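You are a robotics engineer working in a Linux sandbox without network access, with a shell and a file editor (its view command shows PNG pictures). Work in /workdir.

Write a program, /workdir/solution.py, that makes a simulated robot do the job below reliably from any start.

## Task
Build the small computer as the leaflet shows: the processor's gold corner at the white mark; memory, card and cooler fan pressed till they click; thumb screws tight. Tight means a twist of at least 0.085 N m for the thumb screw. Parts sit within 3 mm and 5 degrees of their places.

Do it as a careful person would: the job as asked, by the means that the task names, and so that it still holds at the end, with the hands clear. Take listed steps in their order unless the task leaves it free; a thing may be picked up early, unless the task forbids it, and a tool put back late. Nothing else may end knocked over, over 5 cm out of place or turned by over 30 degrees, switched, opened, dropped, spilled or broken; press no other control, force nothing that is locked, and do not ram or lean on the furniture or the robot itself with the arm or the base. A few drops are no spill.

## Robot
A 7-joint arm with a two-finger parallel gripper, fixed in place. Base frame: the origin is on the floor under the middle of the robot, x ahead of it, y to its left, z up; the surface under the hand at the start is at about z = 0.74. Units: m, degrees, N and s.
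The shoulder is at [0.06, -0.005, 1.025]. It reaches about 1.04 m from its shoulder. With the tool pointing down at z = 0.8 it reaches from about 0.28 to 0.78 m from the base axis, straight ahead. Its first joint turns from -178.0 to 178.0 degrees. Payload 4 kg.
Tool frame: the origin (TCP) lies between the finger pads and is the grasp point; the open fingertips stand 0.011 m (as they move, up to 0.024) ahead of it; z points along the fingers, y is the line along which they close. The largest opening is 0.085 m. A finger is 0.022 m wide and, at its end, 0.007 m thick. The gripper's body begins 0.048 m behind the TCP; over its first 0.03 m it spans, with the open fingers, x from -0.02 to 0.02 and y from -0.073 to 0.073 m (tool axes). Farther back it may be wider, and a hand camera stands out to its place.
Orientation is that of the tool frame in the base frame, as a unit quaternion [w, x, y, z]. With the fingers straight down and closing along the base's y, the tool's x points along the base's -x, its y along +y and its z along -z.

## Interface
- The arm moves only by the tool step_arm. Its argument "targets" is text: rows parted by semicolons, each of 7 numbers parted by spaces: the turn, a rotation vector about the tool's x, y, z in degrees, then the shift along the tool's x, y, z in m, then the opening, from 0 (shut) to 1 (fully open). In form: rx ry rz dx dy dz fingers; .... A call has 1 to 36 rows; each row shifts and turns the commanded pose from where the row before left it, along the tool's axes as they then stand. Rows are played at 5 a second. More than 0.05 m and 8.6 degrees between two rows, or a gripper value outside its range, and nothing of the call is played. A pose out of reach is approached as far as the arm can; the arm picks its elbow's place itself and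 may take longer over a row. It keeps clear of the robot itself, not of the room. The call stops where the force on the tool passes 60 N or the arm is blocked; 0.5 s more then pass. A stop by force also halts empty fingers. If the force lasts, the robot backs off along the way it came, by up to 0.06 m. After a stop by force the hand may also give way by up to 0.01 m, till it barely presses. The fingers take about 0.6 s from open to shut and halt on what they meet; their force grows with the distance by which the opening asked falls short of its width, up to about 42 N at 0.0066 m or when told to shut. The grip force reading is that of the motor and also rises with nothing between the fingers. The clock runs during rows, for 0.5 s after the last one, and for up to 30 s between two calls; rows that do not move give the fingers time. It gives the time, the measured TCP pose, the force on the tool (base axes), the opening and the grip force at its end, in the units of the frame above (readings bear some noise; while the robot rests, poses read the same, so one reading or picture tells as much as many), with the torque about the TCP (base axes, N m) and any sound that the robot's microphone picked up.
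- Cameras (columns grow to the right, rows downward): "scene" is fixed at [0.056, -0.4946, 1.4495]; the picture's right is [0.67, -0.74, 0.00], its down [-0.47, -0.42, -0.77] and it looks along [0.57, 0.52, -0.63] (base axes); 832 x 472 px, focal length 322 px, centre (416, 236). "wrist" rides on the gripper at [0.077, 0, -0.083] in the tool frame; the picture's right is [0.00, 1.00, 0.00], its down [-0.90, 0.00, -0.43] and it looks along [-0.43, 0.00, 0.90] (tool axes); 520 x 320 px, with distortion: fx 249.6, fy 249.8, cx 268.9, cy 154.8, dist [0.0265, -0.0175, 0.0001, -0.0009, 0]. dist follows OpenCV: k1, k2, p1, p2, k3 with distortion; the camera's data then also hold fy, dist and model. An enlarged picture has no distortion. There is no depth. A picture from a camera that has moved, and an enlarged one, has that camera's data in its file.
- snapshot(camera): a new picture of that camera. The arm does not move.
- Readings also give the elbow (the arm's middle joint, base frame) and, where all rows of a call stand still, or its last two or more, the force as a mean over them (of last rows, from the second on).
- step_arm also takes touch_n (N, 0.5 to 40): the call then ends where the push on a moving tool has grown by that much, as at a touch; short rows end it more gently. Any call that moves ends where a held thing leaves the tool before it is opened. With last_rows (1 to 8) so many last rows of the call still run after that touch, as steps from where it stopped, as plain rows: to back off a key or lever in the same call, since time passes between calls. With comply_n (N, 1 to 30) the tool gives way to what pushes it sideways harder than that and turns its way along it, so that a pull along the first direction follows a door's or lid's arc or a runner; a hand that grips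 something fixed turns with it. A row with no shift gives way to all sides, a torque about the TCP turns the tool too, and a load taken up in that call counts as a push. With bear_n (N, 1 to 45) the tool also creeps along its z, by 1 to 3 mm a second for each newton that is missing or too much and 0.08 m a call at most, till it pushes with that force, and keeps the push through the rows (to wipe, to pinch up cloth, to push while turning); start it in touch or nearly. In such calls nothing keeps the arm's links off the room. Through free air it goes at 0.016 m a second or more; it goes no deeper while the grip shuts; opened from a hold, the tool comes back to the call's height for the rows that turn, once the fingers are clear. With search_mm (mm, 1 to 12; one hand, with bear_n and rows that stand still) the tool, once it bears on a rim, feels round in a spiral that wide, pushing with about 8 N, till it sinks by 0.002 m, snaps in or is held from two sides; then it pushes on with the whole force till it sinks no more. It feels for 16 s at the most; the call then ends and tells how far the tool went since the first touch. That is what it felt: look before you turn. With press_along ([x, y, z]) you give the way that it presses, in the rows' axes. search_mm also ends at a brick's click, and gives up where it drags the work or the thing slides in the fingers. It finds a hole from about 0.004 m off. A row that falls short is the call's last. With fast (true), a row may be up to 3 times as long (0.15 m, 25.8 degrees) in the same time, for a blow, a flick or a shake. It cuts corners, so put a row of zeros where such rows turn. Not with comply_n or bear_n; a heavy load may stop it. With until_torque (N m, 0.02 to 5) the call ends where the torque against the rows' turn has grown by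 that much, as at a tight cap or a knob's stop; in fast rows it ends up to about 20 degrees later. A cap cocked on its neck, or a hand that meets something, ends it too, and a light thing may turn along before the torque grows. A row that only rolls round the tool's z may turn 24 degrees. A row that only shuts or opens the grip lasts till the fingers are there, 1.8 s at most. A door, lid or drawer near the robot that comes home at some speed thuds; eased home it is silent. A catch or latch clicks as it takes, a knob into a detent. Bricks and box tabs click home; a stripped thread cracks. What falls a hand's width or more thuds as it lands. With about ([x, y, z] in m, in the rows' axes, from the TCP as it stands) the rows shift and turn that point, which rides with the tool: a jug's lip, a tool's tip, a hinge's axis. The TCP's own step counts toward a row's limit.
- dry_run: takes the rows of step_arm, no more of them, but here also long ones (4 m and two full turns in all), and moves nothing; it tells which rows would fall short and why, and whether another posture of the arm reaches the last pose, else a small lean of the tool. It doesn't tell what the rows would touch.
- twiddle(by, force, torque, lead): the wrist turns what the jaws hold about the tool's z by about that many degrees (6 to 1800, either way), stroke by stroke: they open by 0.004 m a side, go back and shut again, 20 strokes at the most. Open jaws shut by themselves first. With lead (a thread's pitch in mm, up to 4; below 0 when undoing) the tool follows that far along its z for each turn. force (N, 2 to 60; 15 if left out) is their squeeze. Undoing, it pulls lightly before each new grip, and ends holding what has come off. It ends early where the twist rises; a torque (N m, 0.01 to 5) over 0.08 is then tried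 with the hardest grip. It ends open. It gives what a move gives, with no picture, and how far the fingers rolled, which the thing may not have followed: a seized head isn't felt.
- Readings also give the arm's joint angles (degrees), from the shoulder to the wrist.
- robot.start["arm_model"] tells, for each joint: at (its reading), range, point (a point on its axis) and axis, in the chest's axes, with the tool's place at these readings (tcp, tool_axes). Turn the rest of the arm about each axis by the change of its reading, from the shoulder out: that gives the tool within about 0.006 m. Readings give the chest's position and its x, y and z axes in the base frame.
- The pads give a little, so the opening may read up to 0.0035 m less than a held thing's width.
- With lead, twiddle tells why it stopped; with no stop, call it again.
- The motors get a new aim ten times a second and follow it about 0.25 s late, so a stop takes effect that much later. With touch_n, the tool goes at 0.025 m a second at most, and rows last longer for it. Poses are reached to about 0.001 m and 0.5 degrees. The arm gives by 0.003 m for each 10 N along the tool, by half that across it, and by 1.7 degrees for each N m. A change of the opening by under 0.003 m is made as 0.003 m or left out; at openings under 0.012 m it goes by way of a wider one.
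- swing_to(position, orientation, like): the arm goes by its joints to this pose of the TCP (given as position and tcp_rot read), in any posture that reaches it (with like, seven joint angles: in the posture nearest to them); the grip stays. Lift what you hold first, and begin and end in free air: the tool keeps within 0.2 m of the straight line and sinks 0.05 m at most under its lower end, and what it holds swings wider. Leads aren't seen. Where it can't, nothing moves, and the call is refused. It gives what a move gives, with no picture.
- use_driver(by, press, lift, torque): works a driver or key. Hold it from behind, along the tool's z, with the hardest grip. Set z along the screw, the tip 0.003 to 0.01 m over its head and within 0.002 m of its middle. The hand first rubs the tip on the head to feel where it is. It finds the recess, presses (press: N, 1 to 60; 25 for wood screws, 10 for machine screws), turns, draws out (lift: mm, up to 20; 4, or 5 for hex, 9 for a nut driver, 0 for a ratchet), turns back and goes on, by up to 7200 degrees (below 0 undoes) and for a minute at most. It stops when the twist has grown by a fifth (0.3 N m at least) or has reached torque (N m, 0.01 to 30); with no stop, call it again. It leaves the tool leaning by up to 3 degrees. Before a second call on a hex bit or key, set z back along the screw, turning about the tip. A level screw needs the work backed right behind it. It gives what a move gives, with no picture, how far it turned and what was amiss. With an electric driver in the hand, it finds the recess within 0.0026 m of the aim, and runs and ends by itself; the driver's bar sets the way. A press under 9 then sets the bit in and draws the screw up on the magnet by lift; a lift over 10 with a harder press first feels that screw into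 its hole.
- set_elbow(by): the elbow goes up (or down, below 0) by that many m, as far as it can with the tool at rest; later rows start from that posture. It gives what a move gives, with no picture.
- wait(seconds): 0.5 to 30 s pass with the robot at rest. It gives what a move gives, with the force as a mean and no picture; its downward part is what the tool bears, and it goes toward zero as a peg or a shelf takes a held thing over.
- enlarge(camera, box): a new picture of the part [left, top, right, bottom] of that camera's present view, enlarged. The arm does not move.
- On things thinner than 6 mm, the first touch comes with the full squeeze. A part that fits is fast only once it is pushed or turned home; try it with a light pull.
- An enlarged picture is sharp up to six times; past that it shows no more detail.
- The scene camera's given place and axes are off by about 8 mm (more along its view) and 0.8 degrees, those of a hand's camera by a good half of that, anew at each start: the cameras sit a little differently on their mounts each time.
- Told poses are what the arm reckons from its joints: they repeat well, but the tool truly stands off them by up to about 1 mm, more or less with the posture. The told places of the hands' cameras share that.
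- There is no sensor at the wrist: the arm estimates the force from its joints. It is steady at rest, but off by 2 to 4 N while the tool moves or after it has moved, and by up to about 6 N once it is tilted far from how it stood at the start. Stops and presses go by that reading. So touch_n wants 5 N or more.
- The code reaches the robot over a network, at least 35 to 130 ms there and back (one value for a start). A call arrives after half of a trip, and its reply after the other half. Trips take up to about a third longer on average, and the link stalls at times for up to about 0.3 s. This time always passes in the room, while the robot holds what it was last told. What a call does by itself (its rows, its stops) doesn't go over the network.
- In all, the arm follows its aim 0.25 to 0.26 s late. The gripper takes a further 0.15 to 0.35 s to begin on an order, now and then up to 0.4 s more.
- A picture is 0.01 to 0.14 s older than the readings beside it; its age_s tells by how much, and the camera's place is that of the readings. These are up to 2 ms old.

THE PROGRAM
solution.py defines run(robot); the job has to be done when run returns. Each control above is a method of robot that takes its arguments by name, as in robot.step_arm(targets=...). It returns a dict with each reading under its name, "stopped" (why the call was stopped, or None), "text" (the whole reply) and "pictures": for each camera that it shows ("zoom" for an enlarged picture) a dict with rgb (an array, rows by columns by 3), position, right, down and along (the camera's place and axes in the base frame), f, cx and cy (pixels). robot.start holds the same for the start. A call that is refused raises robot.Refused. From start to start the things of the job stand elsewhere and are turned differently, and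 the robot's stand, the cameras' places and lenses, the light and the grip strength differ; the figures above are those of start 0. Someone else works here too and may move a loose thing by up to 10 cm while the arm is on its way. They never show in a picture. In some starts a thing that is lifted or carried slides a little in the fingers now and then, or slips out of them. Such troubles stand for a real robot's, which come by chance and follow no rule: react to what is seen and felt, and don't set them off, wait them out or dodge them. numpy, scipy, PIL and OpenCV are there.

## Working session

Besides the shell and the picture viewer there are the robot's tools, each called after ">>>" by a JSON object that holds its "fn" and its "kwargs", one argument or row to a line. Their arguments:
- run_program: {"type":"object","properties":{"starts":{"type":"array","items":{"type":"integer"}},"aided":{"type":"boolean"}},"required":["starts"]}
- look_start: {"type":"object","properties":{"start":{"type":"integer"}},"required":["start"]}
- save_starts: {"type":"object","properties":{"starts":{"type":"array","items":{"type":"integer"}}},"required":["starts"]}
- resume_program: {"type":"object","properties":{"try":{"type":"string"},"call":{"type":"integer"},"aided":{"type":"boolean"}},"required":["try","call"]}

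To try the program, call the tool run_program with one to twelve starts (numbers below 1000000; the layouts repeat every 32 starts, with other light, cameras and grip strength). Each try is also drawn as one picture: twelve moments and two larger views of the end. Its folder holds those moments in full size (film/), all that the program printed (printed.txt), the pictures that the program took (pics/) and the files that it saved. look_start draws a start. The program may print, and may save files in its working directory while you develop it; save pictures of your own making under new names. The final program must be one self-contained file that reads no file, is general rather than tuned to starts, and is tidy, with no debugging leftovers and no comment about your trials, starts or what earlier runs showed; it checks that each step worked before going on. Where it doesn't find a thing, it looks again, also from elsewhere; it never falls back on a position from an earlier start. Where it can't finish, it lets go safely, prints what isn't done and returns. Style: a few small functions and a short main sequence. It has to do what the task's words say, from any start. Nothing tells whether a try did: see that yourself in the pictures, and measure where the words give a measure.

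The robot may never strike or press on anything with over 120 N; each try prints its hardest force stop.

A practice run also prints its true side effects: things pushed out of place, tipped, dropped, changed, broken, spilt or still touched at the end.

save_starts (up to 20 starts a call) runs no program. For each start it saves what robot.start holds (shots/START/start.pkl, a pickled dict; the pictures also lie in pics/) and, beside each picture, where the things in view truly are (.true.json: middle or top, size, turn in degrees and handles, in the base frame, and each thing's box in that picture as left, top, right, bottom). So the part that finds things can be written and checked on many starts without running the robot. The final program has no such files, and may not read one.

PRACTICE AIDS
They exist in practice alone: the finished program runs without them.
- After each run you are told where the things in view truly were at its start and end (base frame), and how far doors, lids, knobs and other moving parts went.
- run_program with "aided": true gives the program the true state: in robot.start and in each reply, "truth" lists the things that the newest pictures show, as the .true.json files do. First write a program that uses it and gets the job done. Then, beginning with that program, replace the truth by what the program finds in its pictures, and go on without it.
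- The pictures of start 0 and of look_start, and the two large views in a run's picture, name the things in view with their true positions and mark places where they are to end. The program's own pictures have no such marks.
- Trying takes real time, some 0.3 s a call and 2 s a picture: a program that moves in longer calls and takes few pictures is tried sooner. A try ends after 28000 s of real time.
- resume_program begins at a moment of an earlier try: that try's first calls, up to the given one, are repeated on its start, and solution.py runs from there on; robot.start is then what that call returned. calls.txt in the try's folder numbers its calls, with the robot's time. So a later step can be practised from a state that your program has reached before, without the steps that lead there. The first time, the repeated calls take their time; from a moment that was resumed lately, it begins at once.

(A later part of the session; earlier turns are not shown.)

```bash
cd /workdir && cat src/h_plan.py
```

```text
# ---------------------------------------------------------------- planning a move

Holds = namedtuple("Holds", "tools points widths depths slacks costs")
Plan = namedtuple("Plan", "cost step hold width depth slack opening")
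REGRASP_COST, RUN_IN = 12.0, 25.0


def face_holds(handle, face, half):
    """The holds from over one face of a handle, as (tool, point held, width, depth, area of the pad that bears)."""
    pad = np.array([(x, 0, -z) for x in np.arange(-10.5, 11) for z in np.arange(0.25, 37, 0.5) if abs(x) - z < 8.6])
    reach = 10 * int(max(half[0] - 8, 0) / 10)
    for depth, pitch in product([depth for depth in handle.depths if depth <= max(2 * half[2], 6)], np.arange(-60, 61, 7.5)):
        tip = hand_pose([0, 0, 0], 0, pitch)
        tip = raised(tip, -depth - moved(tip, [(x, 0, z) for x, z in PAD])[:, 2].min())
        x, _, z = moved(tip, pad).T
        x, tool = x[(z < 0) & (z > -2 * half[2])], face @ tip @ frame(z=-fingertip(2 * half[1]))
        for slide in range(-reach, reach + 1, 10):
            slid = tool.copy()
            slid[:3, 3] += (slide - x.mean()) * face[:3, 0]
            yield slid, moved(face, [slide, 0, -depth / 2]), 2 * half[1], depth, (abs(x - x.mean() + slide) < half[0]).sum() / 2


@lru_cache(None)
def holds_of(name):
    """All ways to hold a part that keep the fingers off the rest of it, in the part's frame."""
    kind, found = KINDS[name], []
    for handle, axes in product(kind.handles, Rotation.create_group("O").as_matrix()):
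        across, bounds = "xyz"[np.abs(axes[:, 1]).argmax()], np.reshape(handle.bounds, (3, 2))
        if across not in handle.across:
            continue
        half = np.abs(axes.T @ np.ptp(bounds, axis=1)) / 2
        face = frame(*bounds.mean(1) + half[2] * axes[:, 2])
        face[:3, :3] = axes
        fingers = edge_points(hand(2 * half[1] + 1)[:-1], 8.0)
        proud = [solid for solid in kind.solids if np.abs(corners([solid], inv(face))[:, 1]).max() > half[1] + 0.5]
        for tool, point, width, depth, area in face_holds(handle, face, half):
            if not proud or distance(moved(tool, fingers), proud) > 0.05:
                cost = 80 / np.sqrt(area) + 2 * handle.across.index(across)
                found += [(turn @ tool, moved(turn, point), width, depth, 0, cost) for turn in turns_of(name)]
    return Holds(*map(np.array, zip(*found)))


def rough_holds(name, pose, count):
    """Holds on any two opposite spots of a part in this pose. By their slack it turns as the fingers close."""
    solids, aspects, random, found = KINDS[name].solids, aspects_of(name), np.random.default_rng(), []
    spots, normals = (np.swapaxes(field[:, :, :12], 1, 2).reshape(-1, 3) for field in (aspects.spots, aspects.normals))
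    behind = (spots * normals).sum(1)[:, None] - normals @ spots.T
    opposite = (normals @ normals.T < -0.95) & (behind > 0) & (cdist(spots, spots) ** 2 - behind ** 2 < 6)
    spots = moved(pose, spots + extent(solids).mean(0))
    skin = np.r_[spots, moved(pose, edge_points(solids, 2.0))]
    for pair in spots[random.choice(np.argwhere(opposite & (abs(normals @ pose[2, :3]) < 0.9)), count)]:
        x, y, z = pair[0] - pair[1]
        heading, roll = np.degrees([np.arctan2(-x, y), np.arctan2(z, np.hypot(x, y)) * min(random.uniform(0, 1.5), 1)])
        tip = (hand_pose(pair.mean(0), heading + random.laplace(0, 5)) @ frame(rx=roll) @ frame(ry=random.normal(0, 30))
               @ frame(random.uniform(-9, 9), 0, 1 + random.exponential(5)))
        ends, points = moved(inv(tip), pair), moved(inv(tip), skin)
        margin, between = min(11 - abs(ends[:, 0]).max(), -ends[:, 2].max()), points[(abs(points[:, 0]) < 12) & (points[:, 2] < 1)]
        if margin > 1 and between[:, 2].min() > -37 and np.ptp(between[:, 1]) < FULL_OPENING - 6:
            width, slack = np.ptp(between[:, 1]), np.ptp(between[:, 1]) - np.ptp(ends[:, 1])
            tool = inv(pose) @ tip @ frame(0, between[:, 1].min() + width / 2, -fingertip(width))
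            found.append((tool, moved(inv(pose), pair.mean(0)), width, 10, slack + 0.1, 8 + slack + 16 / margin))
    return Holds(*map(np.array, zip(*found)))


def strain(name, holds, pose, steepest=62):
    """What each hold costs with the part in this pose; endless where the arm or the table rule it out."""
    costs = np.full(len(holds.costs), np.inf)
    some = np.flatnonzero(holds.tools[:, :3, 2] @ pose[2, :3] < -np.cos(np.radians(steepest)))
    tools = pose @ holds.tools[some]
    lean, roll = lean_of(tools), wrist_roll(tools)
    lowest = np.c_[pad_points(tools, holds.widths[some])[..., 2], tools[:, 2, :3] @ corners(CAMERAS).T + tools[:, 2, 3:]].min(1)
    possible = (abs(roll) < 165 - 0.8 * lean) & (lowest > TABLE_Z + 0.1)
    possible &= reachable(tools) & reachable(raised(tools @ frame(z=-RUN_IN), 90))
    lever = norm((holds.points[some] - extent(KINDS[name].solids).mean(0)) @ pose[:2, :3].T, axis=1)
    costs[some[possible]] = (lean / 16 + 1.5 * (lean / 45) ** 4 + (lever / 21) ** 2 + (roll / 130) ** 4)[possible]
    return costs


@lru_cache(None)
def hand_shape(width):
    return CAMERAS + hand(width), edge_points(CAMERAS + hand(width)), corners(CAMERAS + gripper(width))


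def clearance(width, tool, solids):
    """The gap between the hand, at this opening, and the solids. Only the pads may come near the table."""
    own, edges, body = hand_shape(round(2 * width) / 2)
    spine = moved(tool, [[0, 0, z] for z in (0, -80, -160, -280)])
    near = [solid for solid in solids if (spine @ solid.normals.T - solid.limits).max(1).min() < 120] or solids
    return min(distance(moved(tool, edges), near), distance(corners(near, inv(tool)), own), moved(tool, body)[:, 2].min() - TABLE_Z)


def obstacles(bench, lot, seat):
    """All solids that the hand must keep off while it moves the part in this seat."""
    things = [*bench.things(but=lot), (lot.solids(but=seat), lot.pose), (SURROUNDINGS, bench.case)]
    return [solid for thing in things for solid in placed(*thing)]


def rest_step(lot, seat):
    """The step that puts a part down in this seat."""
    sunk = max(extent(lot.stand)[1, 2] - extent(lot.kind.solids, seat)[0, 2], 0) if lot.stand else 0
    return Step(lot.name, lot, seat, sunk + 1, 0.6 * sunk if sunk > 2 else 10)


def on_table(step):
    return isinstance(step.host, Lot) and not step.host.stand


def free_spots(bench, radius, near, count=2):
    """Places on the table, well within reach, where a part has room all round."""
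    spots = moved(bench.case, [(x, y, TABLE_Z - FLOOR_Z) for x in range(-440, 481, 20) for y in range(-180, 181, 20)])
    outlines = [footprint(*thing) for thing in bench.things()]
    room = np.array([min(-cv2.pointPolygonTest(line, spot[:2].tolist(), True) for line in outlines) for spot in spots]) - radius
    inside = moved(inv(bench.case), spots)[:, 1] - extent(TABLE_TOP)[0, 1] - radius
    merit = np.minimum(room, 70) + np.minimum(inside, 80) / 2
    merit -= abs(norm((spots - SHOULDER)[:, :2], axis=1) - 480) / 3 + norm(spots - near, axis=1) / 15
    merit[(room < 10) | (inside < 25)] = -np.inf
    for _ in range(count):
        if merit.max() > -np.inf:
            best = spots[merit.argmax()]
            merit[norm(spots - best, axis=1) < 150] = -np.inf
            yield best


def rests(bench, name, origin, leaving):
    """The steps that would put a part down for another hold: in the vacant slots of its stand, or on the table."""
    kind, steps = KINDS[name], []
    for lot in bench.lots:
        if lot.name == name and lot.stand and lot.pose is not None:
            taken = [extent(kind.solids, seat).mean(0) for seat in lot.seats if seat is not leaving]
            for seat, slot in product(kind.seats, kind.slots):
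                if all(norm((middle - seat[:3, 3])[:2]) > 15 for middle in taken):
                    steps += [rest_step(lot, frame(*seat[:3, 3]) @ frame(rz=turn) @ frame(*-seat[:3, 3]) @ seat @ slot)
                              for turn in (0, 180)]
    for spot in free_spots(bench, norm(np.ptp(extent(kind.solids), axis=0)) / 2, origin.pose[:3, 3]):
        for side, yaw in product(kind.sides, range(0, 360, 45)):
            steps.append(rest_step(Lot(name, frame(*spot, rz=bearing(spot) + yaw), []), lying(name, side)))
    return steps


def onward_costs(bench, step, lot, seat, moves):
    """The steps that could take a part on, each with the cost of the way from there to its goal."""
    goals = [step._replace(place=step.place @ turn) for turn in turns_of(step.name)]
    targets, holds = goals + rests(bench, step.name, lot, seat), holds_of(step.name)
    strains = np.array([strain(step.name, holds, bench.goal(target), 1 if target.fastening == "screw" else 62) for target in targets])
    onward = np.r_[np.zeros(len(goals)), np.full(len(targets) - len(goals), np.inf)]
    for _ in range(4):
        by_hold = (strains + onward[:, None]).min(0) + holds.costs
        onward[len(goals):] = REGRASP_COST * (1 + moves) + (strains[len(goals):] + by_hold).min(1)
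    return targets, onward, strains


def best_plan(bench, pose, solids, holds, targets, costs):
    """The plainest of the holds and targets, with the costs given for each pair, that leaves the hand room at both ends."""
    name, best = targets[0].name, Plan(np.inf, *[None] * 6)
    costs = costs + holds.costs + strain(name, holds, pose)
    order = np.argsort(costs.min(0))[:np.isfinite(costs).any(0).sum()]
    near = [solid for solid in solids if distance(moved(pose, edge_points(KINDS[name].solids)), [solid]) < 20]
    tips = pad_points(pose @ holds.tools[order], holds.widths[order] + 3)
    for k in order[np.broadcast_to(distance(tips, near), order.shape) > 0.3][:600]:
        width = holds.widths[k]
        if costs[:, k].min() >= best.cost:
            break
        room = clearance(width, pose @ holds.tools[k], solids)
        for spare, enough in ((12, 2), (5, 1), (3, 0.3)) * int(room > 0.3):
            opening = np.clip(width + spare, 13, FULL_OPENING)
            gap = min(room, clearance(opening, pose @ holds.tools[k], solids))
            if gap > enough:
                break
        else:
            continue
        for t in np.argsort(costs[:, k])[:20]:
            cost = costs[t, k] + 30 / spare ** 2 + 2 * max(3 - gap, 0)
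            if cost >= best.cost:
                break
            there = clearance(max(width + 4, 13), bench.goal(targets[t]) @ holds.tools[k], solids)
            cost += 2 * max(1.5 - there, 0)
            if there > -1.2 and cost < best.cost:
                best = Plan(cost, targets[t], holds.tools[k], width, holds.depths[k], holds.slacks[k], opening)
    return best


def plan_move(bench, step, lot, seat, moves):
    """How to hold a part and where to take it. One that lies awkwardly is taken anyhow and laid on the table."""
    name, pose, solids = step.name, lot.pose @ seat, obstacles(bench, lot, seat)
    targets, onward, strains = onward_costs(bench, step, lot, seat, moves)
    plans = [best_plan(bench, pose, solids, holds_of(name), targets, strains + onward[:, None])]
    spots = [(target._replace(place=raised(target.place, 10)), cost) for target, cost in zip(targets, onward) if on_table(target)]
    for count in (8000, 60000) if lot.loose and spots else ():
        holds = rough_holds(name, pose, count)
        costs = np.array([strain(name, holds, bench.goal(target)) + cost for target, cost in spots])
        plans.append(best_plan(bench, pose, solids, holds, [target for target, _ in spots], costs))
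        if any(plan.step for plan in plans):
            break
    plan = min(plans, key=lambda plan: plan.cost)
    if plan.step is None:
        raise Trouble("there is no way to take hold of it")
    return plan


def plan_rest(bench, step, lot, seat, hold):
    """The step that puts down a part which was taken with this hold and does not go into its place."""
    targets, onward, strains = onward_costs(bench, step, lot, seat, 0)
    allowed = (holds_of(step.name).tools == hold).all((1, 2)) & (onward[:, None] > 0)
    plan = best_plan(bench, lot.pose @ seat, obstacles(bench, lot, seat), holds_of(step.name), targets,
                     np.where(allowed, strains + onward[:, None], np.inf))
    return plan.step or rest_step(lot, seat)
```

```bash
cd /workdir && cat src/i_steps.py
```

```text
# ---------------------------------------------------------------- picking and placing

SCREW_TORQUE = 0.1


def headroom(tool, solids, pose):
    """How far the tool has to rise for its fingers to be over a part."""
    return extent(solids, pose)[1, 2] - extent(pads(0), tool)[0, 2]


def backed(tool, length):
    """The tool, drawn up by this length so that its pads slide past what is between them."""
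    way = [0, 0, 1] - tool[2, 1] * tool[:3, 1]
    return frame(*length * way / norm(way)) @ tool


def approach(bench, lot, seat, plan):
    """Hovers over a part and measures it from there."""
    arm, solids, pose = bench.arm, lot.kind.solids, lot.pose @ seat
    tool = pose @ plan.hold @ frame(z=-RUN_IN)
    tool = backed(tool, max(headroom(tool, solids, pose) + 5, 0))
    arm.opening = plan.opening + 20
    bench.travel(raised(tool, max(20, TABLE_Z + 105 - tool[2, 3])), rest=4)
    picture = arm.look(corners(solids, pose), 12)
    picture.blockers += bench.things(but=lot)
    shift, turn = 1.5 if lot.loose else 3, 2 * (lot.name != "thumb screw" or abs(pose[2, 2]) < 0.99)
    seen, match = fit([picture], solids, pose, [shift, shift, 0.3, 0, 0, turn], [(lot.solids(but=seat), lot.pose)])
    if match < (0.2 if lot.loose else 0.35):
        raise Trouble("it is not where it was")
    arm.opening = min(plan.opening, plan.width + 3.6) if plan.depth < 5 else plan.opening
    arm.move(raised(seen @ inv(pose) @ tool, 10))
    return seen, seen @ inv(pose) @ tool


def take(bench, lot, seat, plan):
    """Closes the fingers on a part. For a shallow hold they feel for the depth; that and a rough one are squeezed gently."""
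    arm, shallow, hold = bench.arm, plan.depth < 5, plan.hold
    pose, above = approach(bench, lot, seat, plan)
    tool = pose @ hold
    arm.go(above, backed(tool @ frame(z=4 - RUN_IN), 4), backed(tool, 4) if shallow else tool @ frame(z=-4), pace=5.0, touch_n=8)
    if arm.stopped:
        raise Trouble("the fingers met something")
    if shallow:
        arm.align(backed(tool, 4))
        arm.shift((tool - backed(tool, 8))[:3, 3], 0.8, touch_n=5)
    if not arm.stopped:
        arm.align(tool)
        hold = hold @ frame(*offsets(inv(tool) @ arm.tool) * [1, 0, 1, 0, 1, 0])
    note("felt", offsets(inv(tool) @ arm.tool))  #D
    arm.grip(max(plan.width - plan.slack - 2.2, 0) if shallow or plan.slack else 0)
    if not -3 - plan.slack < arm.width - plan.width < 2 or arm.width < 0.3:
        raise Trouble("the fingers did not close on it")
    lot.give_up(seat)
    bench.load, bench.gripped, bench.held, bench.doubtful = lot.kind.solids, inv(hold), inv(hold), lot.loose
    width = arm.width
    arm.shift([0, 0, 25], 4.0)
    if arm.width < width - 2.5 - plan.slack:
        set_down(bench, 28)
        raise Trouble("it has turned in the fingers")


def closeups(arm, solids, pose, margin):
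    """A picture of a part as a whole, and one of each of its ends."""
    whole = arm.look(corners(solids, pose), margin)
    points = moved(pose, outline(whole, solids, pose).points)
    if not len(points):
        return [whole]
    rows = whole.pixels(moved(inv(whole.pose), points))[:, 1]
    ends = np.sort(rows)[[len(rows) // 12, -1 - len(rows) // 12]]
    return [whole, *(arm.look(points[abs(rows - end) <= 0.25 * np.ptp(ends)], margin) for end in ends)]


def measure_held(bench):
    """Corrects the pose of the part in the hand. After a sure grip only a clear gain counts as a slide or a turn."""
    arm, solids, around = bench.arm, bench.load, bench.things()[:-1]
    held = bench.held if bench.doubtful else bench.gripped
    pictures = closeups(arm, solids, arm.tool @ held, 45)
    pose, pivot = arm.tool @ held, frame(*moved(arm.tool, [0, 0, fingertip(arm.width) - 6]), rz=yaw_of(arm.tool @ frame(rz=90)) + 90)
    best, match = fit(pictures, solids, pose, [1.2, 0.6, 0, 0.3, 0, 0.3], around, pivot)
    wider = (((0, [3, 0.6, 2, 1, 4, 1], 0.02), (-1, [6, 0.6, 6, 1.5, 10, 2], 0.04)) if bench.doubtful else
             ((-3, [1.2, 0.6, 5, 0.3, 0, 0.3], 0.1), (-3, [3, 0.6, 5, 0.3, 5, 0.3], 0.17)))
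    for slide, spread, gain in wider:
        other, better = fit(pictures, solids, raised(pose, slide), spread, around, pivot)
        if better > match + gain and (bench.doubtful or np.abs(offsets(inv(best) @ other)).max() > 1.5):
            best, match = other, better
    note("held", offsets(inv(pivot) @ best @ inv(pose) @ pivot), match)  #D
    if match < 0.2:
        raise Trouble("it does not sit in the hand as it should")
    bench.held = inv(arm.tool) @ best


def measure_host(bench, step, part):
    """Corrects the pose of the step's host by a picture, in which the part is passed over; gives the height that it shows."""
    lot = step.host if isinstance(step.host, Lot) else None
    solids, pose = (lot.solids(), lot.pose) if lot else (bench.assembly(), bench.case)
    picture = bench.arm.look(corners([box(-90, 90, -90, 90, 0, 1, GREY)], frame(*bench.goal(step)[:3, 3], rz=yaw_of(pose))))
    picture.blockers += [(KINDS[step.name].solids, part)] + (bench.things(but=lot) if lot else [])
    seen, match = fit([picture], solids, raised(pose, 0.5), [3, 3, 0.5, 0, 0, 1.5] if lot else [2, 2, 1, 0, 0, 0.4])
    if match < 0.35 or len(outline(picture, solids, seen).points) < (40 if lot else 150):
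        return 0.0
    level = raised(seen, pose[2, 3] - seen[2, 3])
    if lot:
        lot.pose = level
    else:
        bench.case = level
    for index, (name, solids, place) in enumerate(bench.built):
        if name == step.host == "cage":
            cage, match = fit([picture], solids, seen @ place, [1, 1, 0, 0, 0, 0.5])
            bench.built[index] = name, solids, inv(seen) @ cage if match > 0.5 else place
    return seen[2, 3] - pose[2, 3]


def lower(bench, step, feel_round):
    """Lowers the held part by feel; tells whether it went into its place."""
    arm, goal = bench.arm, bench.goal(step)
    arm.clicked, unloaded = False, arm.force

    def height():
        return (extent(bench.load, arm.tool @ bench.held) - extent(bench.load, goal)).mean(0)[2]

    arm.shift([0, 0, -height() - 2.5], 1.2, rest=2, touch_n=7)
    note("depth", offsets(inv(goal) @ arm.tool @ bench.held))  #D
    if feel_round and height() > step.seated + step.snug:
        arm.play([STILL] * 4, bear_n=10, search_mm=3, press_along=(-arm.tool[2, :3]).tolist())
        note("searched", offsets(inv(goal) @ arm.tool @ bench.held), arm.stopped)  #D
        if isinstance(step.host, Lot):
            measure_held(bench)
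    if step.fastening == "click" and height() < step.seated + step.snug:
        arm.press(30, unloaded, bench.held[:3, 3], goal[:3, 3])
        note("then", offsets(inv(goal) @ arm.tool @ bench.held))  #D
    return height() < step.seated


def insert(bench, step):
    """Carries the held part to its place and puts it in, with a new look and a little farther off at each attempt."""
    arm, plain_attempts = bench.arm, 5 if isinstance(step.host, Lot) else 0
    bench.travel(raised(bench.goal(step) @ inv(bench.held), step.entry + 20), rest=4)
    for attempt in range(-plain_attempts, 7):
        measure_held(bench)
        measure_host(bench, step, arm.tool @ bench.held)
        count = attempt + plain_attempts if attempt < 0 else max(attempt - 1, 0)
        nudge = moved(frame(rz=137.5 * count), [0.5 * np.sqrt(count), 0, step.entry + 3])
        arm.align(frame(*nudge) @ bench.goal(step) @ inv(bench.held))
        if lower(bench, step, attempt >= 0):
            return
        arm.shift([0, 0, 8], 4.0)
        arm.move(raised(bench.goal(step) @ inv(bench.held), step.entry + 20), pace=5.0, rest=4)
    raise Trouble("it does not go into its place")


def release(bench, spare):
    """Opens the fingers a little and draws clear of the part, which counts as lost till it is noted somewhere."""
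    arm, solids = bench.arm, bench.load
    bench.lost, bench.load = arm.tool @ bench.held, []
    arm.grip(max(arm.width + spare + 0.5, 13))
    tool = arm.tool @ frame(z=-RUN_IN)
    arm.go(tool, raised(tool, max(headroom(tool, solids, bench.lost) + 6, 0)), pace=5.0, rest=1)


def set_down(bench, depth):
    """Lowers the held part, by this depth at most, till it rests on something, and lets go of it."""
    arm = bench.arm
    depth = min(depth, extent(CAMERAS + gripper(arm.width), arm.tool)[0, 2] - TABLE_Z)
    arm.shift([0, 0, -depth], 2.5, touch_n=7)
    release(bench, 8.0)


def put_down(bench, step):
    """Sets the held part down, to look at it and take it again from there."""
    if on_table(step):
        bench.travel(raised(bench.goal(step) @ inv(bench.held), 20), rest=4)
        set_down(bench, 45)
    else:
        insert(bench, step)
        release(bench, 8.0)


def tighten(bench, slide):
    """Turns a thumb screw till the twist is reached; the hand first goes after one that has slid down in it."""
    arm = bench.arm
    if slide > 1.5:
        arm.call("twiddle", by=270, force=15, torque=SCREW_TORQUE, lead=1.0)
        arm.shift([0, 0, -slide], 3.0)
    for _ in range(6):
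        arm.call("twiddle", by=1800, force=15, torque=SCREW_TORQUE, lead=1.0)
        if arm.stopped:
            break
    return "torque asked" in str(arm.stopped)


def press_from_above(bench, step):
    """Presses on the top of a part with the shut fingertips till it clicks."""
    arm, pose = bench.arm, bench.goal(step)
    spot = moved(pose, [0, 0, extent(KINDS[step.name].solids)[1, 2]])
    heading = min((heading_of(arm.tool) + turn for turn in (90, -90)), key=lambda h: abs(wrapped(h - bearing(spot))))
    top = hand_pose(spot, heading) @ frame(z=-fingertip(0))
    arm.opening = 0
    arm.move(raised(top, 30))
    for _ in range(2):
        arm.align(raised(top, 8))
        unloaded = arm.force
        arm.shift([0, 0, -12], 1.2, rest=2, touch_n=6)
        note("top", offsets(inv(top) @ arm.tool))  #D
        arm.press(54, unloaded, [0, 0, fingertip(0)], spot)
        note("top", offsets(inv(top) @ arm.tool), arm.clicked)  #D
        arm.shift([0, 0, 25], 5.0)
        if arm.clicked:
            return
    raise Trouble("it does not click")


def check(bench, step):
    """Looks whether a part sits in its place, and notes it as built."""
    arm, solids = bench.arm, KINDS[step.name].solids
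    arm.opening = FULL_OPENING
    arm.move(raised(arm.tool, 45), rest=4)
    height = measure_host(bench, step, bench.goal(step))
    goal, case = raised(bench.goal(step), height), raised(bench.case, height)
    pictures, around = closeups(arm, solids, goal, 30), [(bench.assembly(), case)]
    pose, match = fit(pictures, solids, goal, [1.5, 1.5, 0, 0, 0, 1], around)
    askew, better = fit(pictures, solids, raised(goal, 3), [4, 4, 6, 4, 4, 3], around)
    note("result", offsets(inv(goal) @ pose), match, "askew", offsets(inv(goal) @ askew), better)  #D
    if not step.fastening and (match < 0.25 or better > match + 0.3 and norm((askew - goal)[:3, 3]) > 3):
        raise Trouble("it does not sit in its place")
    bench.built.append((step.name, solids, inv(case) @ pose))
    bench.lost = None


def build_in(bench, step):
    """Puts the held part in its place, fastens it and checks it."""
    arm = bench.arm
    insert(bench, step)
    tight = step.fastening != "screw" or tighten(bench, (bench.held - bench.gripped)[2, 3])
    release(bench, 0.0 if step.fastening == "screw" else 4.0)
    if not tight:
        raise Trouble("it does not get tight")
    if step.fastening == "click" and not arm.clicked:
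        press_from_above(bench, step)
    check(bench, step)


def let_go(bench):
    """Leaves the hand empty and clear of things; a part in it is set down as it hangs, if possible on a free spot."""
    arm = bench.arm
    if bench.load:
        low, high = extent(bench.load, arm.tool @ bench.held)
        middle = np.r_[(low + high)[:2] / 2, low[2] - 50]
        for spot in free_spots(bench, norm(high - low) / 2, middle, 1):
            arm.go(*bench.route(frame(*spot, rz=bearing(spot) - bearing(middle)) @ frame(*-middle) @ arm.tool))
        set_down(bench, 200)
    else:
        arm.grip(max(arm.width + 5, 13))
        arm.shift(-RUN_IN * arm.tool[:3, 2], 5.0)
    arm.shift([0, 0, 30], 8.0)


def move_part(bench, step, moves):
    """Moves the step's part once: into its place, or where it can be held better. Tells whether it is in its place."""
    lot = locate(bench, step.name)
    seat = min(lot.seats, key=lambda seat: norm((lot.pose @ seat)[:3, 3] - SHOULDER))
    try:
        plan = plan_move(bench, step, lot, seat, moves)
        take(bench, lot, seat, plan)
    except Trouble:
        if not bench.load and bench.lost is None:
            if lot.loose or lot.missed:
                bench.lost = lot.give_up(seat)
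            lot.missed = not lot.missed
        raise
    if isinstance(plan.step.host, Lot):
        put_down(bench, plan.step)
        return False
    try:
        build_in(bench, plan.step)
    except Trouble as trouble:
        if bench.load and not isinstance(trouble, Slipped):
            put_down(bench, plan_rest(bench, step, lot, seat, plan.hold))
        raise
    return True


def install(bench, step):
    """Works on a step till it is done, starting afresh after each trouble."""
    troubles, moves, clear = [], 0, True
    while len(troubles) < 10 and moves < 14:
        try:
            if not clear:
                let_go(bench)
            if move_part(bench, step, moves):
                return
            moves, clear = moves + 1, True
        except Trouble as trouble:
            note("TROUBLE", repr(trouble), "call", _L["n"])  #D
            troubles.append(trouble)
            clear = False
            if bench.load and isinstance(trouble, Slipped):
                bench.lost, bench.load = bench.arm.tool @ bench.held, []
    let_go(bench)
    raise Trouble("no hold leads to its place" if clear else troubles[-1])


def prepare(robot):
    arm = Arm(robot)
    bench = Bench(arm, calibrate_camera(arm, find_case(arm)))
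    survey(bench)
    return bench


def run(robot):
    done = 0
    try:
        bench = prepare(robot)
        for step in STEPS:
            install(bench, step)
            done += 1
        bench.arm.shift([0, 0, 80], 20.0)
    except Trouble as trouble:
        if done < len(STEPS):
            print("Stopped at the %s: %s." % (STEPS[done].name, trouble))
            print("Not done:", ", ".join(step.name for step in STEPS[done:]))
```

```bash
cd /workdir && cat src/c_vision.py && cat dev/wrap.py dev/e8.py build.sh dev/sub.py | cut -c1-200
```

```text
# ---------------------------------------------------------------- measuring in pictures

def camera_pose(data):
    pose = frame(*1000 * np.array(data["position"]))
    pose[:3, :3] = Rotation.from_matrix(np.c_[data["right"], data["down"], data["along"]]).as_matrix()
    return pose


class Picture:
    """An undistorted picture, with the camera's pose as told and as corrected by its mount."""

    def __init__(self, data, mount, blockers=()):
        self.rgb = data["rgb"].astype(np.float32)
        self.focal, self.centre = data["f"], np.array([data["cx"], data["cy"]]) - 0.5
        self.told = camera_pose(data)
        self.pose, self.blockers = self.told @ mount, list(blockers)

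    def pixels(self, points):
        """Where points, given in the camera's frame, appear."""
        return self.centre + self.focal * points[..., :2] / np.maximum(points[..., 2:], 1.0)

    def rays(self, pixels):
        return np.c_[(pixels - self.centre) / self.focal, np.ones(len(pixels))]

    def inside(self, pixels, margin):
        return ((pixels > margin) & (pixels < np.array(self.rgb.shape[1::-1]) - 1 - margin)).all(-1)


def sampled(image, pixels):
    pixels = pixels.astype(np.float32)
    return cv2.remap(image, pixels[..., 0], pixels[..., 1], cv2.INTER_LINEAR, borderMode=cv2.BORDER_REPLICATE)


def plain_view(camera, radius):
    """An empty picture from this camera pose that just takes in a ball round the origin."""
    return Picture(dict(rgb=np.zeros((400, 400, 3)), f=190 * norm(camera[:3, 3]) / radius, cx=200, cy=200, position=camera[:3, 3] / 1000,
                        right=camera[:3, 0], down=camera[:3, 1], along=camera[:3, 2]), frame())


def shading(normals):
    return 0.7 + 0.3 * normals[..., 2:]


def trace(things, camera, rays):
    """Depth, shaded colour and normal of what each ray meets first among (solids, pose) pairs."""
    depth, colour, normal = np.full(len(rays), np.inf), np.tile(TABLE, (len(rays), 1)), np.zeros((len(rays), 3))
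    for solids, pose in things:
        eye = inv(pose) @ camera
        along = rays @ eye[:3, :3].T
        for solid in solids:
            slope = along @ solid.normals.T + 1e-12
            reach = (solid.limits - solid.normals @ eye[:3, 3]) / slope
            entries = np.where(slope < 0, reach, -np.inf)
            entry = entries.max(1)
            hit = (entry > 0) & (entry < depth) & (entry < np.where(slope > 0, reach, np.inf).min(1))
            depth[hit] = entry[hit]
            normal[hit] = solid.normals[entries[hit].argmax(1)] @ pose[:3, :3].T
            colour[hit] = solid.colour * shading(normal[hit])
    return depth, colour, normal


Outline = namedtuple("Outline", "picture points across contrast")


def outline(picture, solids, pose, around=(), spacing=7.0):
    """Points on the edges that a part shows, with the direction and colour step across each."""
    view = inv(picture.pose) @ pose
    starts, ends = (np.concatenate([getattr(s, end) for s in solids]) for end in ("starts", "ends"))
    span = picture.pixels(moved(view, ends)) - picture.pixels(moved(view, starts))
    length = norm(span, axis=1) + 1e-6
    count = np.minimum(np.diff(np.floor(np.cumsum(np.r_[0, length]) / spacing)), 150).astype(int)
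    edge = np.repeat(np.arange(len(count)), count)
    share = (np.arange(len(edge)) - np.repeat(np.cumsum(count) - count, count) + 0.5) / count[edge]
    points = starts[edge] + (ends - starts)[edge] * share[:, None]
    across = (span[:, ::-1] * [1, -1] / length[:, None])[edge]
    seen = moved(view, points)
    pixels = picture.pixels(seen)
    things = [(solids, pose), *around]
    keep = np.flatnonzero(picture.inside(pixels, 4))
    keep = keep[trace(things + picture.blockers, picture.pose, picture.rays(pixels[keep]))[0] > seen[keep, 2] - 0.2]
    (_, left, facing), (_, right, other) = (
        trace(things, picture.pose, picture.rays(pixels[keep] + side * across[keep])) for side in (-1.2, 1.2))
    step = np.log(right / left)
    shows = (norm(step, axis=1) > 0.1) | (norm(facing - other, axis=1) > 0.7)
    contrast = (right - left) / (norm(right - left, axis=1)[:, None] + 1e-6) * (norm(step, axis=1) > 0.75)[:, None]
    return Outline(picture, points[keep][shows], across[keep][shows], contrast[shows])


def edge_strength(step, contrast):
    """How strong a colour step is; where the model foretells its sign, only that sign counts."""
    return np.where(contrast.any(-1), np.maximum((step * contrast).sum(-1), 0), norm(step, axis=-1))


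def edge_scores(line, pixels, blur):
    """For each row of candidate pixels, the summed evidence that the outline lies there."""
    image = line.picture.rgb
    smooth = cv2.GaussianBlur(image, (0, 0), blur)
    ahead, behind = (sampled(smooth, pixels + side * blur * line.across) for side in (1, -1))
    strength = edge_strength(ahead - behind, line.contrast.astype(np.float32)) / ((ahead + behind).mean(-1) + 40)
    return (strength / (strength + 0.12)).sum(1)


def edge_gaps(line, pixels, reach):
    """How far across the outline the best edge near each point lies, and how much it counts."""
    steps = np.arange(-np.ceil(2 * reach) - 1.5, np.ceil(2 * reach) + 2)
    smooth = cv2.GaussianBlur(line.picture.rgb, (0, 0), 0.7)
    path = pixels[:, None] + steps[:, None] * line.across[:, None]
    profile = np.mean([sampled(smooth, path + k * line.across[:, None, ::-1] * [1, -1]) for k in (-1.5, 0, 1.5)], 0)
    strength = edge_strength(np.diff(profile, axis=1), line.contrast[:, None])
    before, middle, after = strength[:, :-2], strength[:, 1:-1], strength[:, 2:]
    gaps = steps[1:-2] + 0.5 + 0.5 * (before - after) / np.minimum(before - 2 * middle + after, -1e-6)
    clear = middle / (profile[:, 1:-2].mean(-1) + 40)
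    weight = (middle > before) * (middle >= after) * clear ** 2 / (clear ** 2 + 0.03 ** 2) * np.exp(-(gaps / reach) ** 2)
    best = (np.arange(len(pixels)), weight.argmax(1))
    return np.where(weight[best] > 0, gaps[best], 0), weight[best]


def rates(project, values):
    """The change of projected pixels for each of the values."""
    here = project(values)
    return np.stack([(project(values + 0.01 * unit) - here) / 0.01 for unit in np.eye(len(values))], -1)


def refine(lines, projections, spread, reaches=(3, 2, 1.5, 1.2, 1.2)):
    """Values, with the prior spread given, that bring the outlines onto edges; and the share that matches."""
    values = np.zeros(len(spread))
    for reach in reaches:
        matrix = np.diag(1 / np.maximum(spread, 1e-4) ** 2)
        pull, weights = -matrix @ values, []
        for line, project in zip(lines, projections):
            gaps, weight = edge_gaps(line, project(values), reach)
            rate = np.einsum("nij,ni->nj", rates(project, values), line.across)
            matrix += rate.T @ (rate * weight[:, None])
            pull += rate.T @ (gaps * weight)
            weights.append(weight)
        values = values + np.linalg.solve(matrix, pull)
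    return values, np.mean(np.concatenate(weights))


def search(lines, projections, spread):
    """The values within the spread that score best, by ever finer random sampling."""
    zero, random = np.zeros(len(spread)), np.random.default_rng(0)
    linear = [(project(zero), rates(project, zero)) for project in projections]
    swing = max(np.sqrt(((rate * spread) ** 2).sum((1, 2)).mean()) for _, rate in linear)
    best, scale = zero[None], 1.0
    while scale == 1.0 or scale * swing > 3:
        count = 1500 if scale == 1.0 else 500
        tries = np.r_[best, best[random.integers(len(best), size=count)]
                      + random.uniform(-1, 1, (count, len(spread))) * spread * scale]
        tries = np.clip(tries, -1.3 * spread, 1.3 * spread)
        scores = 0
        for line, (pixels, rate) in zip(lines, linear):
            few = slice(None, None, 1 + len(pixels) // 300)
            thin = Outline(line.picture, *(part[few] for part in line[1:]))
            scores += few.step * edge_scores(thin, pixels[few] + np.einsum("nij,kj->kni", rate[few], tries),
                                             max(1.0, scale * swing / 10))
        best, scale = tries[np.argsort(-scores)[:12]], scale / 2.5
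    return best[0]


def fit(pictures, solids, pose, spread, around=(), pivot=None):
    """The pose of a part near the given one, and the share of its edges that the pictures confirm.

    The spread tells how far off the pose may be along and about the axes of the pivot, by default level ones.
    """
    if pivot is None:
        pivot = frame(*extent(solids, pose).mean(0), rz=yaw_of(pose))
    spread, inner = np.array(spread, float), inv(pivot) @ pose
    solids = placed(solids, inner)
    for stage in ("wide", "narrow", "fine"):
        lines = [line for line in (outline(p, solids, pivot, around) for p in pictures) if len(line.points) > 8]
        if not lines:
            return pose, 0.0
        projections = [lambda values, line=line, view=inv(line.picture.pose) @ pivot:
                       line.picture.pixels(moved(view @ frame(*values), line.points)) for line in lines]
        if stage == "fine":
            values, match = refine(lines, projections, np.minimum(spread, 1.0))
        else:
            values = search(lines, projections, spread if stage == "wide" else spread / 5)
        pivot = pivot @ frame(*values)
    return pivot @ inner, match


def calibrate(sightings, mount):
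    """Where the camera truly sits on the hand, from (picture, solids, pose, fixed) sightings of one thing and the pads."""
    marks = []
    for picture, solids, pose, fixed in sightings:
        points = outline(picture, solids, pose, spacing=40).points
        marks.append((picture, points, picture.pixels(moved(inv(picture.pose) @ pose, points)), pose if fixed is None else fixed))
    loose = [k for k, sighting in enumerate(sightings) if sighting[3] is None]

    def misses(values):
        camera, shifts = mount @ frame(*values[:6]), values[12:].reshape(-1, 6)
        poses = {k: marks[loose[0]][3] @ frame(*values[6:12]) @ frame(*shift) for k, shift in zip(loose, shifts)}
        errors = [(picture.pixels(moved(inv(picture.told @ camera) @ poses.get(k, pose), points)) - pixels).ravel()
                  * 5 / np.sqrt(len(points)) for k, (picture, points, pixels, pose) in enumerate(marks)]
        level = (marks[loose[0]][3] @ frame(*values[6:12]))[:2, 2] / 0.001
        return np.concatenate([*errors, (shifts / [0.3, 0.3, 0.3, 0.05, 0.05, 0.05]).ravel(), level])

    return mount @ frame(*least_squares(misses, np.zeros(12 + 6 * len(loose)), loss="soft_l1").x[:6])




# ======== DEV ONLY ========
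import os, sys, time, pickle, traceback, inspect as _insp, json
np.set_printoptions(suppress=True, linewidth=220, precision=2)
cv2.setNumThreads(1)
_L = {'f': None, 'n': 0, 'pic': 0, 'truth': {}, 't': 0}
_dbg = []
def note(*a):
    if _L['f'] is None: _L['f'] = open('log.txt', 'w')
    print(*[np.round(x, 2) if isinstance(x, (float, np.ndarray, np.floating)) else x for x in a], file=_L['f'], flush=True)
_fit = fit
def fit(pictures, solids, pose, spread, around=(), pivot=None):
    t = time.process_time(); q, m = _fit(pictures, solids, pose, spread, around, pivot); who = _insp.stack(0)[1].function
    if who.startswith('<'): who = _insp.stack(0)[2].function
    _L['pic'] += 1
    if who != 'best_pose': note('   fit#%d' % _L['pic'], who, 'd', offsets(inv(pose) @ q), 'm', m, 'cpu %.1f' % (time.process_time() - t))
    if who not in ('survey', 'confirm', 'sight_pads', 'best_pose'):
        ims, pks = [], []; tup = lambda S: [tuple(s) for s in S]
        for p in pictures:
            l = outline(p, solids, q, around, 6); im = p.rgb[..., ::-1].astype(np.uint8).copy()
            if len(l.points):
                uv = p.pixels(moved(inv(p.pose) @ q, l.points)); g, w = edge_gaps(l, uv, 1.2)
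                for u, k in zip(uv, w): cv2.circle(im, (int(u[0] * 16), int(u[1] * 16)), 13, (0, 255, 0) if k > .4 else (255, 0, 255), -1, cv2.LINE_AA, 4)
            ims.append(cv2.resize(im, (520, 320))); pk = dict(p.__dict__); pk['rgb'] = p.rgb.astype(np.uint8); pk['blockers'] = [(tup(S), w) for S, w in p.blockers]; pks.append(pk)
        os.makedirs('fits', exist_ok=True); cv2.imwrite('fits/%03d.jpg' % _L['pic'], np.hstack(ims))
        pickle.dump((pks, tup(solids), pose, spread, [(tup(S), w) for S, w in around], q, m), open('fits/%03d.pkl' % _L['pic'], 'wb'))
    return q, m
_ce = colour_errors
def colour_errors(*a):
    e = _ce(*a); note('   colour_errors', e); return e
_pg = plan_move
def plan_move(bench, step, lot, seat, moves):
    t = time.process_time(); p = _pg(bench, step, lot, seat, moves); h = p.step.host
    note('   plan', h if isinstance(h, str) else ('STAND' if h.stand else 'TABLE', p.step.place[2, :3].round(1)), 'hold', p.hold[:3, 3], p.hold[:3, 2], 'lean %.0f %.0f' % (lean_of(lot.pose @ seat @ p.
NAMES={'mainboard':'small mainboard','power unit':'slim power unit','memory':'blue memory module','thumb screw':'thumb screw','cooler fan':'cooler fan','processor':'new processor','cage':'twin drive c
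def _pk(p):
    d = dict(p.__dict__); d['rgb'] = p.rgb.astype(np.uint8); d['blockers'] = [([tuple(s) for s in S], w) for S, w in p.blockers]; return d
def _true(name, near):
    for n in sorted(_L['truth'], reverse=True)[:6]:
        c = [t for t in _L['truth'][n] if t['name'] == NAMES[name]]
        if c: return sorted(c, key=lambda t: (t['tilt'] < 5 and any(norm(1000 * np.array(t['centre']) - q) < 6 for q in _L.get('known', ())), norm(1000 * np.array(t['centre'][:2]) - near[:2])))[0]
def _draw(p, solids, q, around=()):
    l = outline(p, solids, q, around, 5); im = p.rgb[..., ::-1].astype(np.uint8).copy()
    if len(l.points):
        uv = p.pixels(moved(inv(p.pose) @ q, l.points)); g, w = edge_gaps(l, uv, 1.2)
        for u, k in zip(uv, w): cv2.circle(im, (int(u[0] * 16), int(u[1] * 16)), 13, (0, 255, 0) if k > .4 else (255, 0, 255), -1, cv2.LINE_AA, 4)
    return cv2.resize(im, (520, 320))
def _dump(bench, name, wide, close, pose, match):
    S = KINDS[name].solids; c = moved(pose, extent(S).mean(0)); _L['dump'] = _L.get('dump', 0) + 1; t = _true(name, c)
    note('   FOUND', _L['dump'], name, moved(inv(bench.case), c).round(0), 'up', pose[2, :3].round(2), 'm', match, t and ('true off', (1000 * np.array(t['centre']) - c).round(1), 'tilt', t['tilt'], ro
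    cv2.imwrite('found%02d.jpg' % _L['dump'], np.hstack([_draw(p, S, pose, bench.things()[:-1]) for p in close[:2]]))
    pickle.dump(dict(name=name, lost=bench.lost, wide=[_pk(p) for p in wide], near=[_pk(p) for p in close], truth=t, case=bench.case, pose=pose, things=[([tuple(s) for s in S], w) for S, w in bench.th
_fl = find_lost
def find_lost(bench, name):
    _save(bench, _L['k'] - 1, 'find%02d.pkl' % (_L.get('dump', 0) + 1)); note('   SEARCH', _L.get('dump', 0) + 1, 'after call', _L['n']); return _fl(bench, name)
class Spy:
    def __init__(s, robot): s.robot = robot; s.start = robot.start; s.Refused = robot.Refused
    def __getattr__(s, name):
        def call(**k):
            who = [f.function for f in _insp.stack(0)[2:8]]
            r = getattr(s.robot, name)(**k); _L['n'] += 1
            for t in r.get('truth') or []: _L['truth'].setdefault(_L['n'], []).append({a: b for a, b in t.items() if 'box' not in a})
            if 'position' in r:
                _L['t'] = r.get('time', _L['t']); extra = {a: b for a, b in k.items() if a not in ('targets', 'position', 'orientation', 'like', 'press_along')}
                odd = [l for l in r['text'].split('\n') if not l.split(':')[0] in ('time', 'position', 'tcp_rot', 'wrist_force', 'moment', 'gripper_width', 'grasp_force', 'joint angles', 'elbow', 'che
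                note('  c%d' % _L['n'], '%.0fs' % _L['t'], name if name != 'step_arm' else '<'.join(w for w in who[1:4]), len(k.get('targets', '').split(';')), extra or '', 1000 * np.array(r['position
            return r
        return call
def _save(bench, k, file=None):
    a = bench.arm
    pickle.dump(dict(k=k, n=_L['n'], camera=a.camera, mount=a.mount, lens=a.lens, opening=a.opening,
                     bench={key: v for key, v in bench.__dict__.items() if key not in ('arm', 'built', 'lots', 'load')}, lots=[(l.name, l.pose, l.seats, not l.loose) for l in bench.lots], built=[(n, p
_prepare, _install = prepare, install
def prepare(robot):
    if CFG.get('resume'):
        st = pickle.load(open(CFG['resume'], 'rb')); a = Arm.__new__(Arm); a.robot, a.clicked = robot, False
        a.read(robot.wait(seconds=0.5)); a.camera, a.mount, a.lens, a.opening = st['camera'], st['mount'], st['lens'], st['opening']
        bench = Bench(a, None); bench.lots = []
        for n, p, seats, kit in st['lots']: l = Lot(n, p, None if kit or 'lost' not in st['bench'] else seats); l.seats = seats; bench.lots.append(l)
        bench.__dict__.update(st['bench']); bench.case[2, 3] = FLOOR_Z; bench.built = [(n, CASE if n == 'case' else KINDS[n].solids, p) for n, p in st['built']]
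        _L['n'] += st['n']; del STEPS[:st['k']]; _L['k'] = st['k']
    else:
        bench = _prepare(robot); _L['k'] = 0
        note('mount', offsets(bench.arm.mount), 'case', offsets(bench.case), 'leaflet', offsets(inv(bench.case) @ bench.leaflet))
        for l in bench.lots: note('  lot', l.name, None if l.pose is None else offsets(l.pose)[[0, 1, 5]])
    if 'count' in CFG: del STEPS[CFG['count']:]
    return bench
def install(bench, step):
    if _L['k'] in CFG.get('skip', ()): _L['k'] += 1; return
    _L['name'] = step.name; _save(bench, _L['k']); note('== step', _L['k'], step.name, 'after call', _L['n'], 'cpu %.0f' % time.process_time()); _L['k'] += 1
    r = _install(bench, step); _save(bench, _L['k']); return r
_run = run
def run(robot):
    t = time.time(); note('keys', list(robot.start))
    try: _run(Spy(robot))
    except Exception as e:
        note(traceback.format_exc()); print('EXC', repr(e), 'step', _L.get('k'))
    note('END real %.0f cpu %.0f' % (time.time() - t, time.process_time())); pickle.dump(_L['truth'], open('truth.pkl', 'wb'))
# practice drops with recovery: the first carry of the chosen steps lets go on the way
_ins8, _inst8, _tig8 = insert, install, tighten
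_L['dropped'] = set()
def insert(bench, step):
    arm = bench.arm; k0 = _L['k'] - 1
    if k0 in CFG.get('drop', ()) and k0 not in _L['dropped']:
        _L['dropped'].add(k0); rng = np.random.default_rng(int(arm.lens['f'] * 1000) + CFG.get('seed', 0) + 77 * k0)
        poses = arm.path(bench.route(raised(bench.goal(step) @ inv(bench.held), step.entry + 20))); n = len(poses)
        k = int(rng.integers(1, max(n - 5, 2))); rows = [offsets(inv(a) @ b) for a, b in zip(poses, poses[1:])]
        tilt = np.r_[0, 0, 0, rng.normal() * 3, rng.normal() * 3, 0]
        arm.play(rows[:k - 1] + [rows[k - 1] + tilt * (norm(tilt) + norm(rows[k - 1][3:]) < 8)])
        arm.opening = min(arm.width + 14, FULL_OPENING); arm.play(rows[k:k + 4] + [STILL] * 2)
        note('   dropped at row', k, 'of', n); raise Slipped('practice')
    return _ins8(bench, step)
def tighten(bench, slide):
    if CFG.get('tight'): return _tig8(bench, slide)
    bench.arm.call('twiddle', by=200, force=15, lead=1.0); return True
def install(bench, step):
    k = _L['k']
    if step.host not in [n for n, _, _ in bench.built] or step.name == 'heatsink' and 'processor' not in [n for n, _, _ in bench.built]: _L['k'] += 1; return
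    try: return _inst8(bench, step)
    except Trouble as t:
        note('GAVE UP', k, repr(t)); print('gave up', k, step.name); bench.lost = None; bench.load = []; bench.lots = [l for l in bench.lots if not l.loose]
#!/bin/bash
# build.sh final | build.sh '{cfg}' [experiment.py]
cd /workdir; cat src/[a-z]_*.py > solution.py
if [ "$1" != final ]; then echo "CFG = ${1:-dict()}" >> solution.py; cat dev/wrap.py $2 >> solution.py; else sed -i '/#D$/d' solution.py; fi
python -c "import ast;ast.parse(open('solution.py').read())"
def sub(f,a,b,n=1):
    f=f if '/' in f else [g for g in __import__('glob').glob('/workdir/src/*.py') if g.split('/')[-1].startswith(f+'_')][0]
    s=open(f).read(); assert a in s,(f,a); open(f,'w').write(s.replace(a,b) if n==0 else s.replace(a,b,n))
def between(f,a,z,b):
    f=f if '/' in f else [g for g in __import__('glob').glob('/workdir/src/*.py') if g.split('/')[-1].startswith(f+'_')][0]
    s=open(f).read(); i=s.index(a); j=s.index(z,i+1); open(f,'w').write(s[:i]+b+s[j:])
```

```bash
cd /workdir && cat dev/pl.py dev/ov.sh dev/cl.sh dev/ev2.py | cut -c1-220
```

```text
exec(open('/workdir/dev/ev.py').read().split('def one')[0])
def bench_for(i):
    d=pickle.load(open(FILES[i],'rb')); run=FILES[i].split('/')[-2]; n=d['name']; b=state(run,1); num=int(FILES[i][-6:-4])
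    ks=[k for k,s in enumerate(STEPS) if s.name==n]; k=min(ks,key=lambda k:abs(k-num)) if '026' in run else ks[0 if n=='thumb screw' else -1]
    for j,s in enumerate(STEPS[1:k+1],1):
        lot=next(l for l in b.lots if l.name==s.name and l.seats); lot.give_up(min(lot.seats,key=lambda seat:norm((lot.pose@seat)[:3,3]-SHOULDER)))
        if j<k: b.built.append((s.name,KINDS[s.name].solids,inv(b.case)@b.goal(s)))
    return b,STEPS[k]
def chain(b,step,P,verbose=True):
    out=[]
    for moves in range(6):
        g=frame(*P[:2,3],TABLE_Z); lot=Lot(step.name,g,[inv(g)@P]); b.lots.insert(0,lot)
        try: p=plan_move(b,step,lot,lot.seats[0],moves)
        except Trouble: return out+['FAIL']
        b.lots.pop(0); Q=b.goal(p.step); h=p.step.host
        out.append(('ROUGH%.0f '%p.slack if p.slack else '')+'c%.0f '%p.cost+'%s w%.0f d%.0f %.0f>%.0f%s'%('GOAL' if isinstance(h,str) else 'stand' if h.stand else 'table',p.width,p.depth,lean_of(P@p.hold),lean_of(Q@p.ho
        if isinstance(h,str): return out
        P=Q
        if not h.stand:
            if step.name=='processor' and Q[2,2]>0: P=frame(*Q[:3,3],rz=yaw_of(Q))
            P=raised(P,TABLE_Z-extent(KINDS[step.name].solids,P)[0,2])
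    return out+['LOOP']
def one(i):
    b,step=bench_for(i); P=at_rest(step.name,GT(i)); S=KINDS[step.name].solids; t=time.time()
    pen=distance(moved(P,edge_points(S,3)),[s for t_ in b.things()[:-1] for s in placed(*t_)])
    if pen<-2: return '%d %s overlap'%(i,step.name[:6])
    return '%d %s t%.0f: '%(i,step.name[:6],np.degrees(np.arccos(np.clip(P[2,2],-1,1))))+' | '.join(chain(b,step,P))+' %.0fs'%(time.time()-t)
if __name__=='__main__':
    with mp.Pool(2) as pool:
        for r in pool.imap(one,[int(a) for a in sys.argv[1:]] or sorted(IDS,key=lambda i:pickle.load(open(f'/workdir/tmp/lf/gt{i}.pkl','rb'))[0])): print(r,flush=True)
#!/bin/bash
# ov.sh RUN [from] [to]: overview of plans, finds and troubles
sed -n "/== step ${2:-0} /,\$p" runs/$1/log.txt | sed "/== step ${3:-99} /q" | grep -e "== step" -e "   plan" -e FOUND -e TROUBLE -e "GAVE UP" -e likely -e "^END" -e Error | sed -e 's/  */ /g' -e 's/-0\. /0 /g;s/-0\.\]/0
#!/bin/bash
# cl.sh RUN from to [width]: calls in a range
awk -v a=$2 -v b=$3 '/^  c[0-9]+ /{n=substr($1,2)+0} n>=a && n<=b' runs/$1/log.txt | sed -e 's/mean force: \[[^]]*\] *|* *//' -e 's/joints allow a turn about the tool.s z of: \[[^]]*\]//g' -e 's/j3,7 \[[^]]*\]//' -e 's/t
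exec(open('/workdir/dev/ev.py').read().split('def one')[0])
_dbg=[]
def one(i):
    d=drop(FILES[i]); n=d['name']; S=KINDS[n].solids; G=GT(i); t=time.time(); K=d['known']+known_before(i); f=f'/workdir/tmp/lf/c{i}.pkl'
    if os.environ.get('CACHE') and os.path.exists(f): poses,sc=pickle.load(open(f,'rb'))
    else: poses,sc=likely_poses(n,d['wide'],K,[],d['lost']); pickle.dump((poses,sc),open(f,'wb'))
    C=poses; P,m,sh=best_pose(n,d['near'],K,C,d['lost']); mi,ar,ma,Q=_dbg[-1]; mi=mi.max()-mi
    cv2.imwrite(f'/workdir/tmp/lf/r{i}.png',draw(d['near'][1],S,P,K)); pickle.dump(P,open(f'/workdir/tmp/lf/r{i}.pkl','wb'))
    return i,n,apart(n,G,P),m,sc,np.array([apart(n,G,q) for q in Q]).round(0),mi.round(0),ma,sh,time.time()-t
if __name__=='__main__':
    with mp.Pool(2) as pool: R=pool.map(one,[int(a) for a in sys.argv[1:]] or IDS,1)
    for r in R:
        if r[2]>1.5 or os.environ.get('ALL'): print('%d %s err %.1f m %.2f sc %.2f | e'%(r[0],r[1][:6],*r[2:5]),r[5],'miss',r[6],'m',r[7])
    print('ok<1.5',sum(r[2]<1.5 for r in R),'ok<3',sum(r[2]<3 for r in R),'of',len(R),'t %.1f'%np.mean([r[-1] for r in R]),'min sc',np.sort([r[4] for r in R if r[2]<3])[:8],'min m',np.sort([r[3] for r in R if r[2]<3])[:8
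    print('share',[(r[0],r[1][:3],round(r[8],2),round(r[3],2)) for r in sorted(R,key=lambda r:r[8]) if r[2]<3][:14])
```

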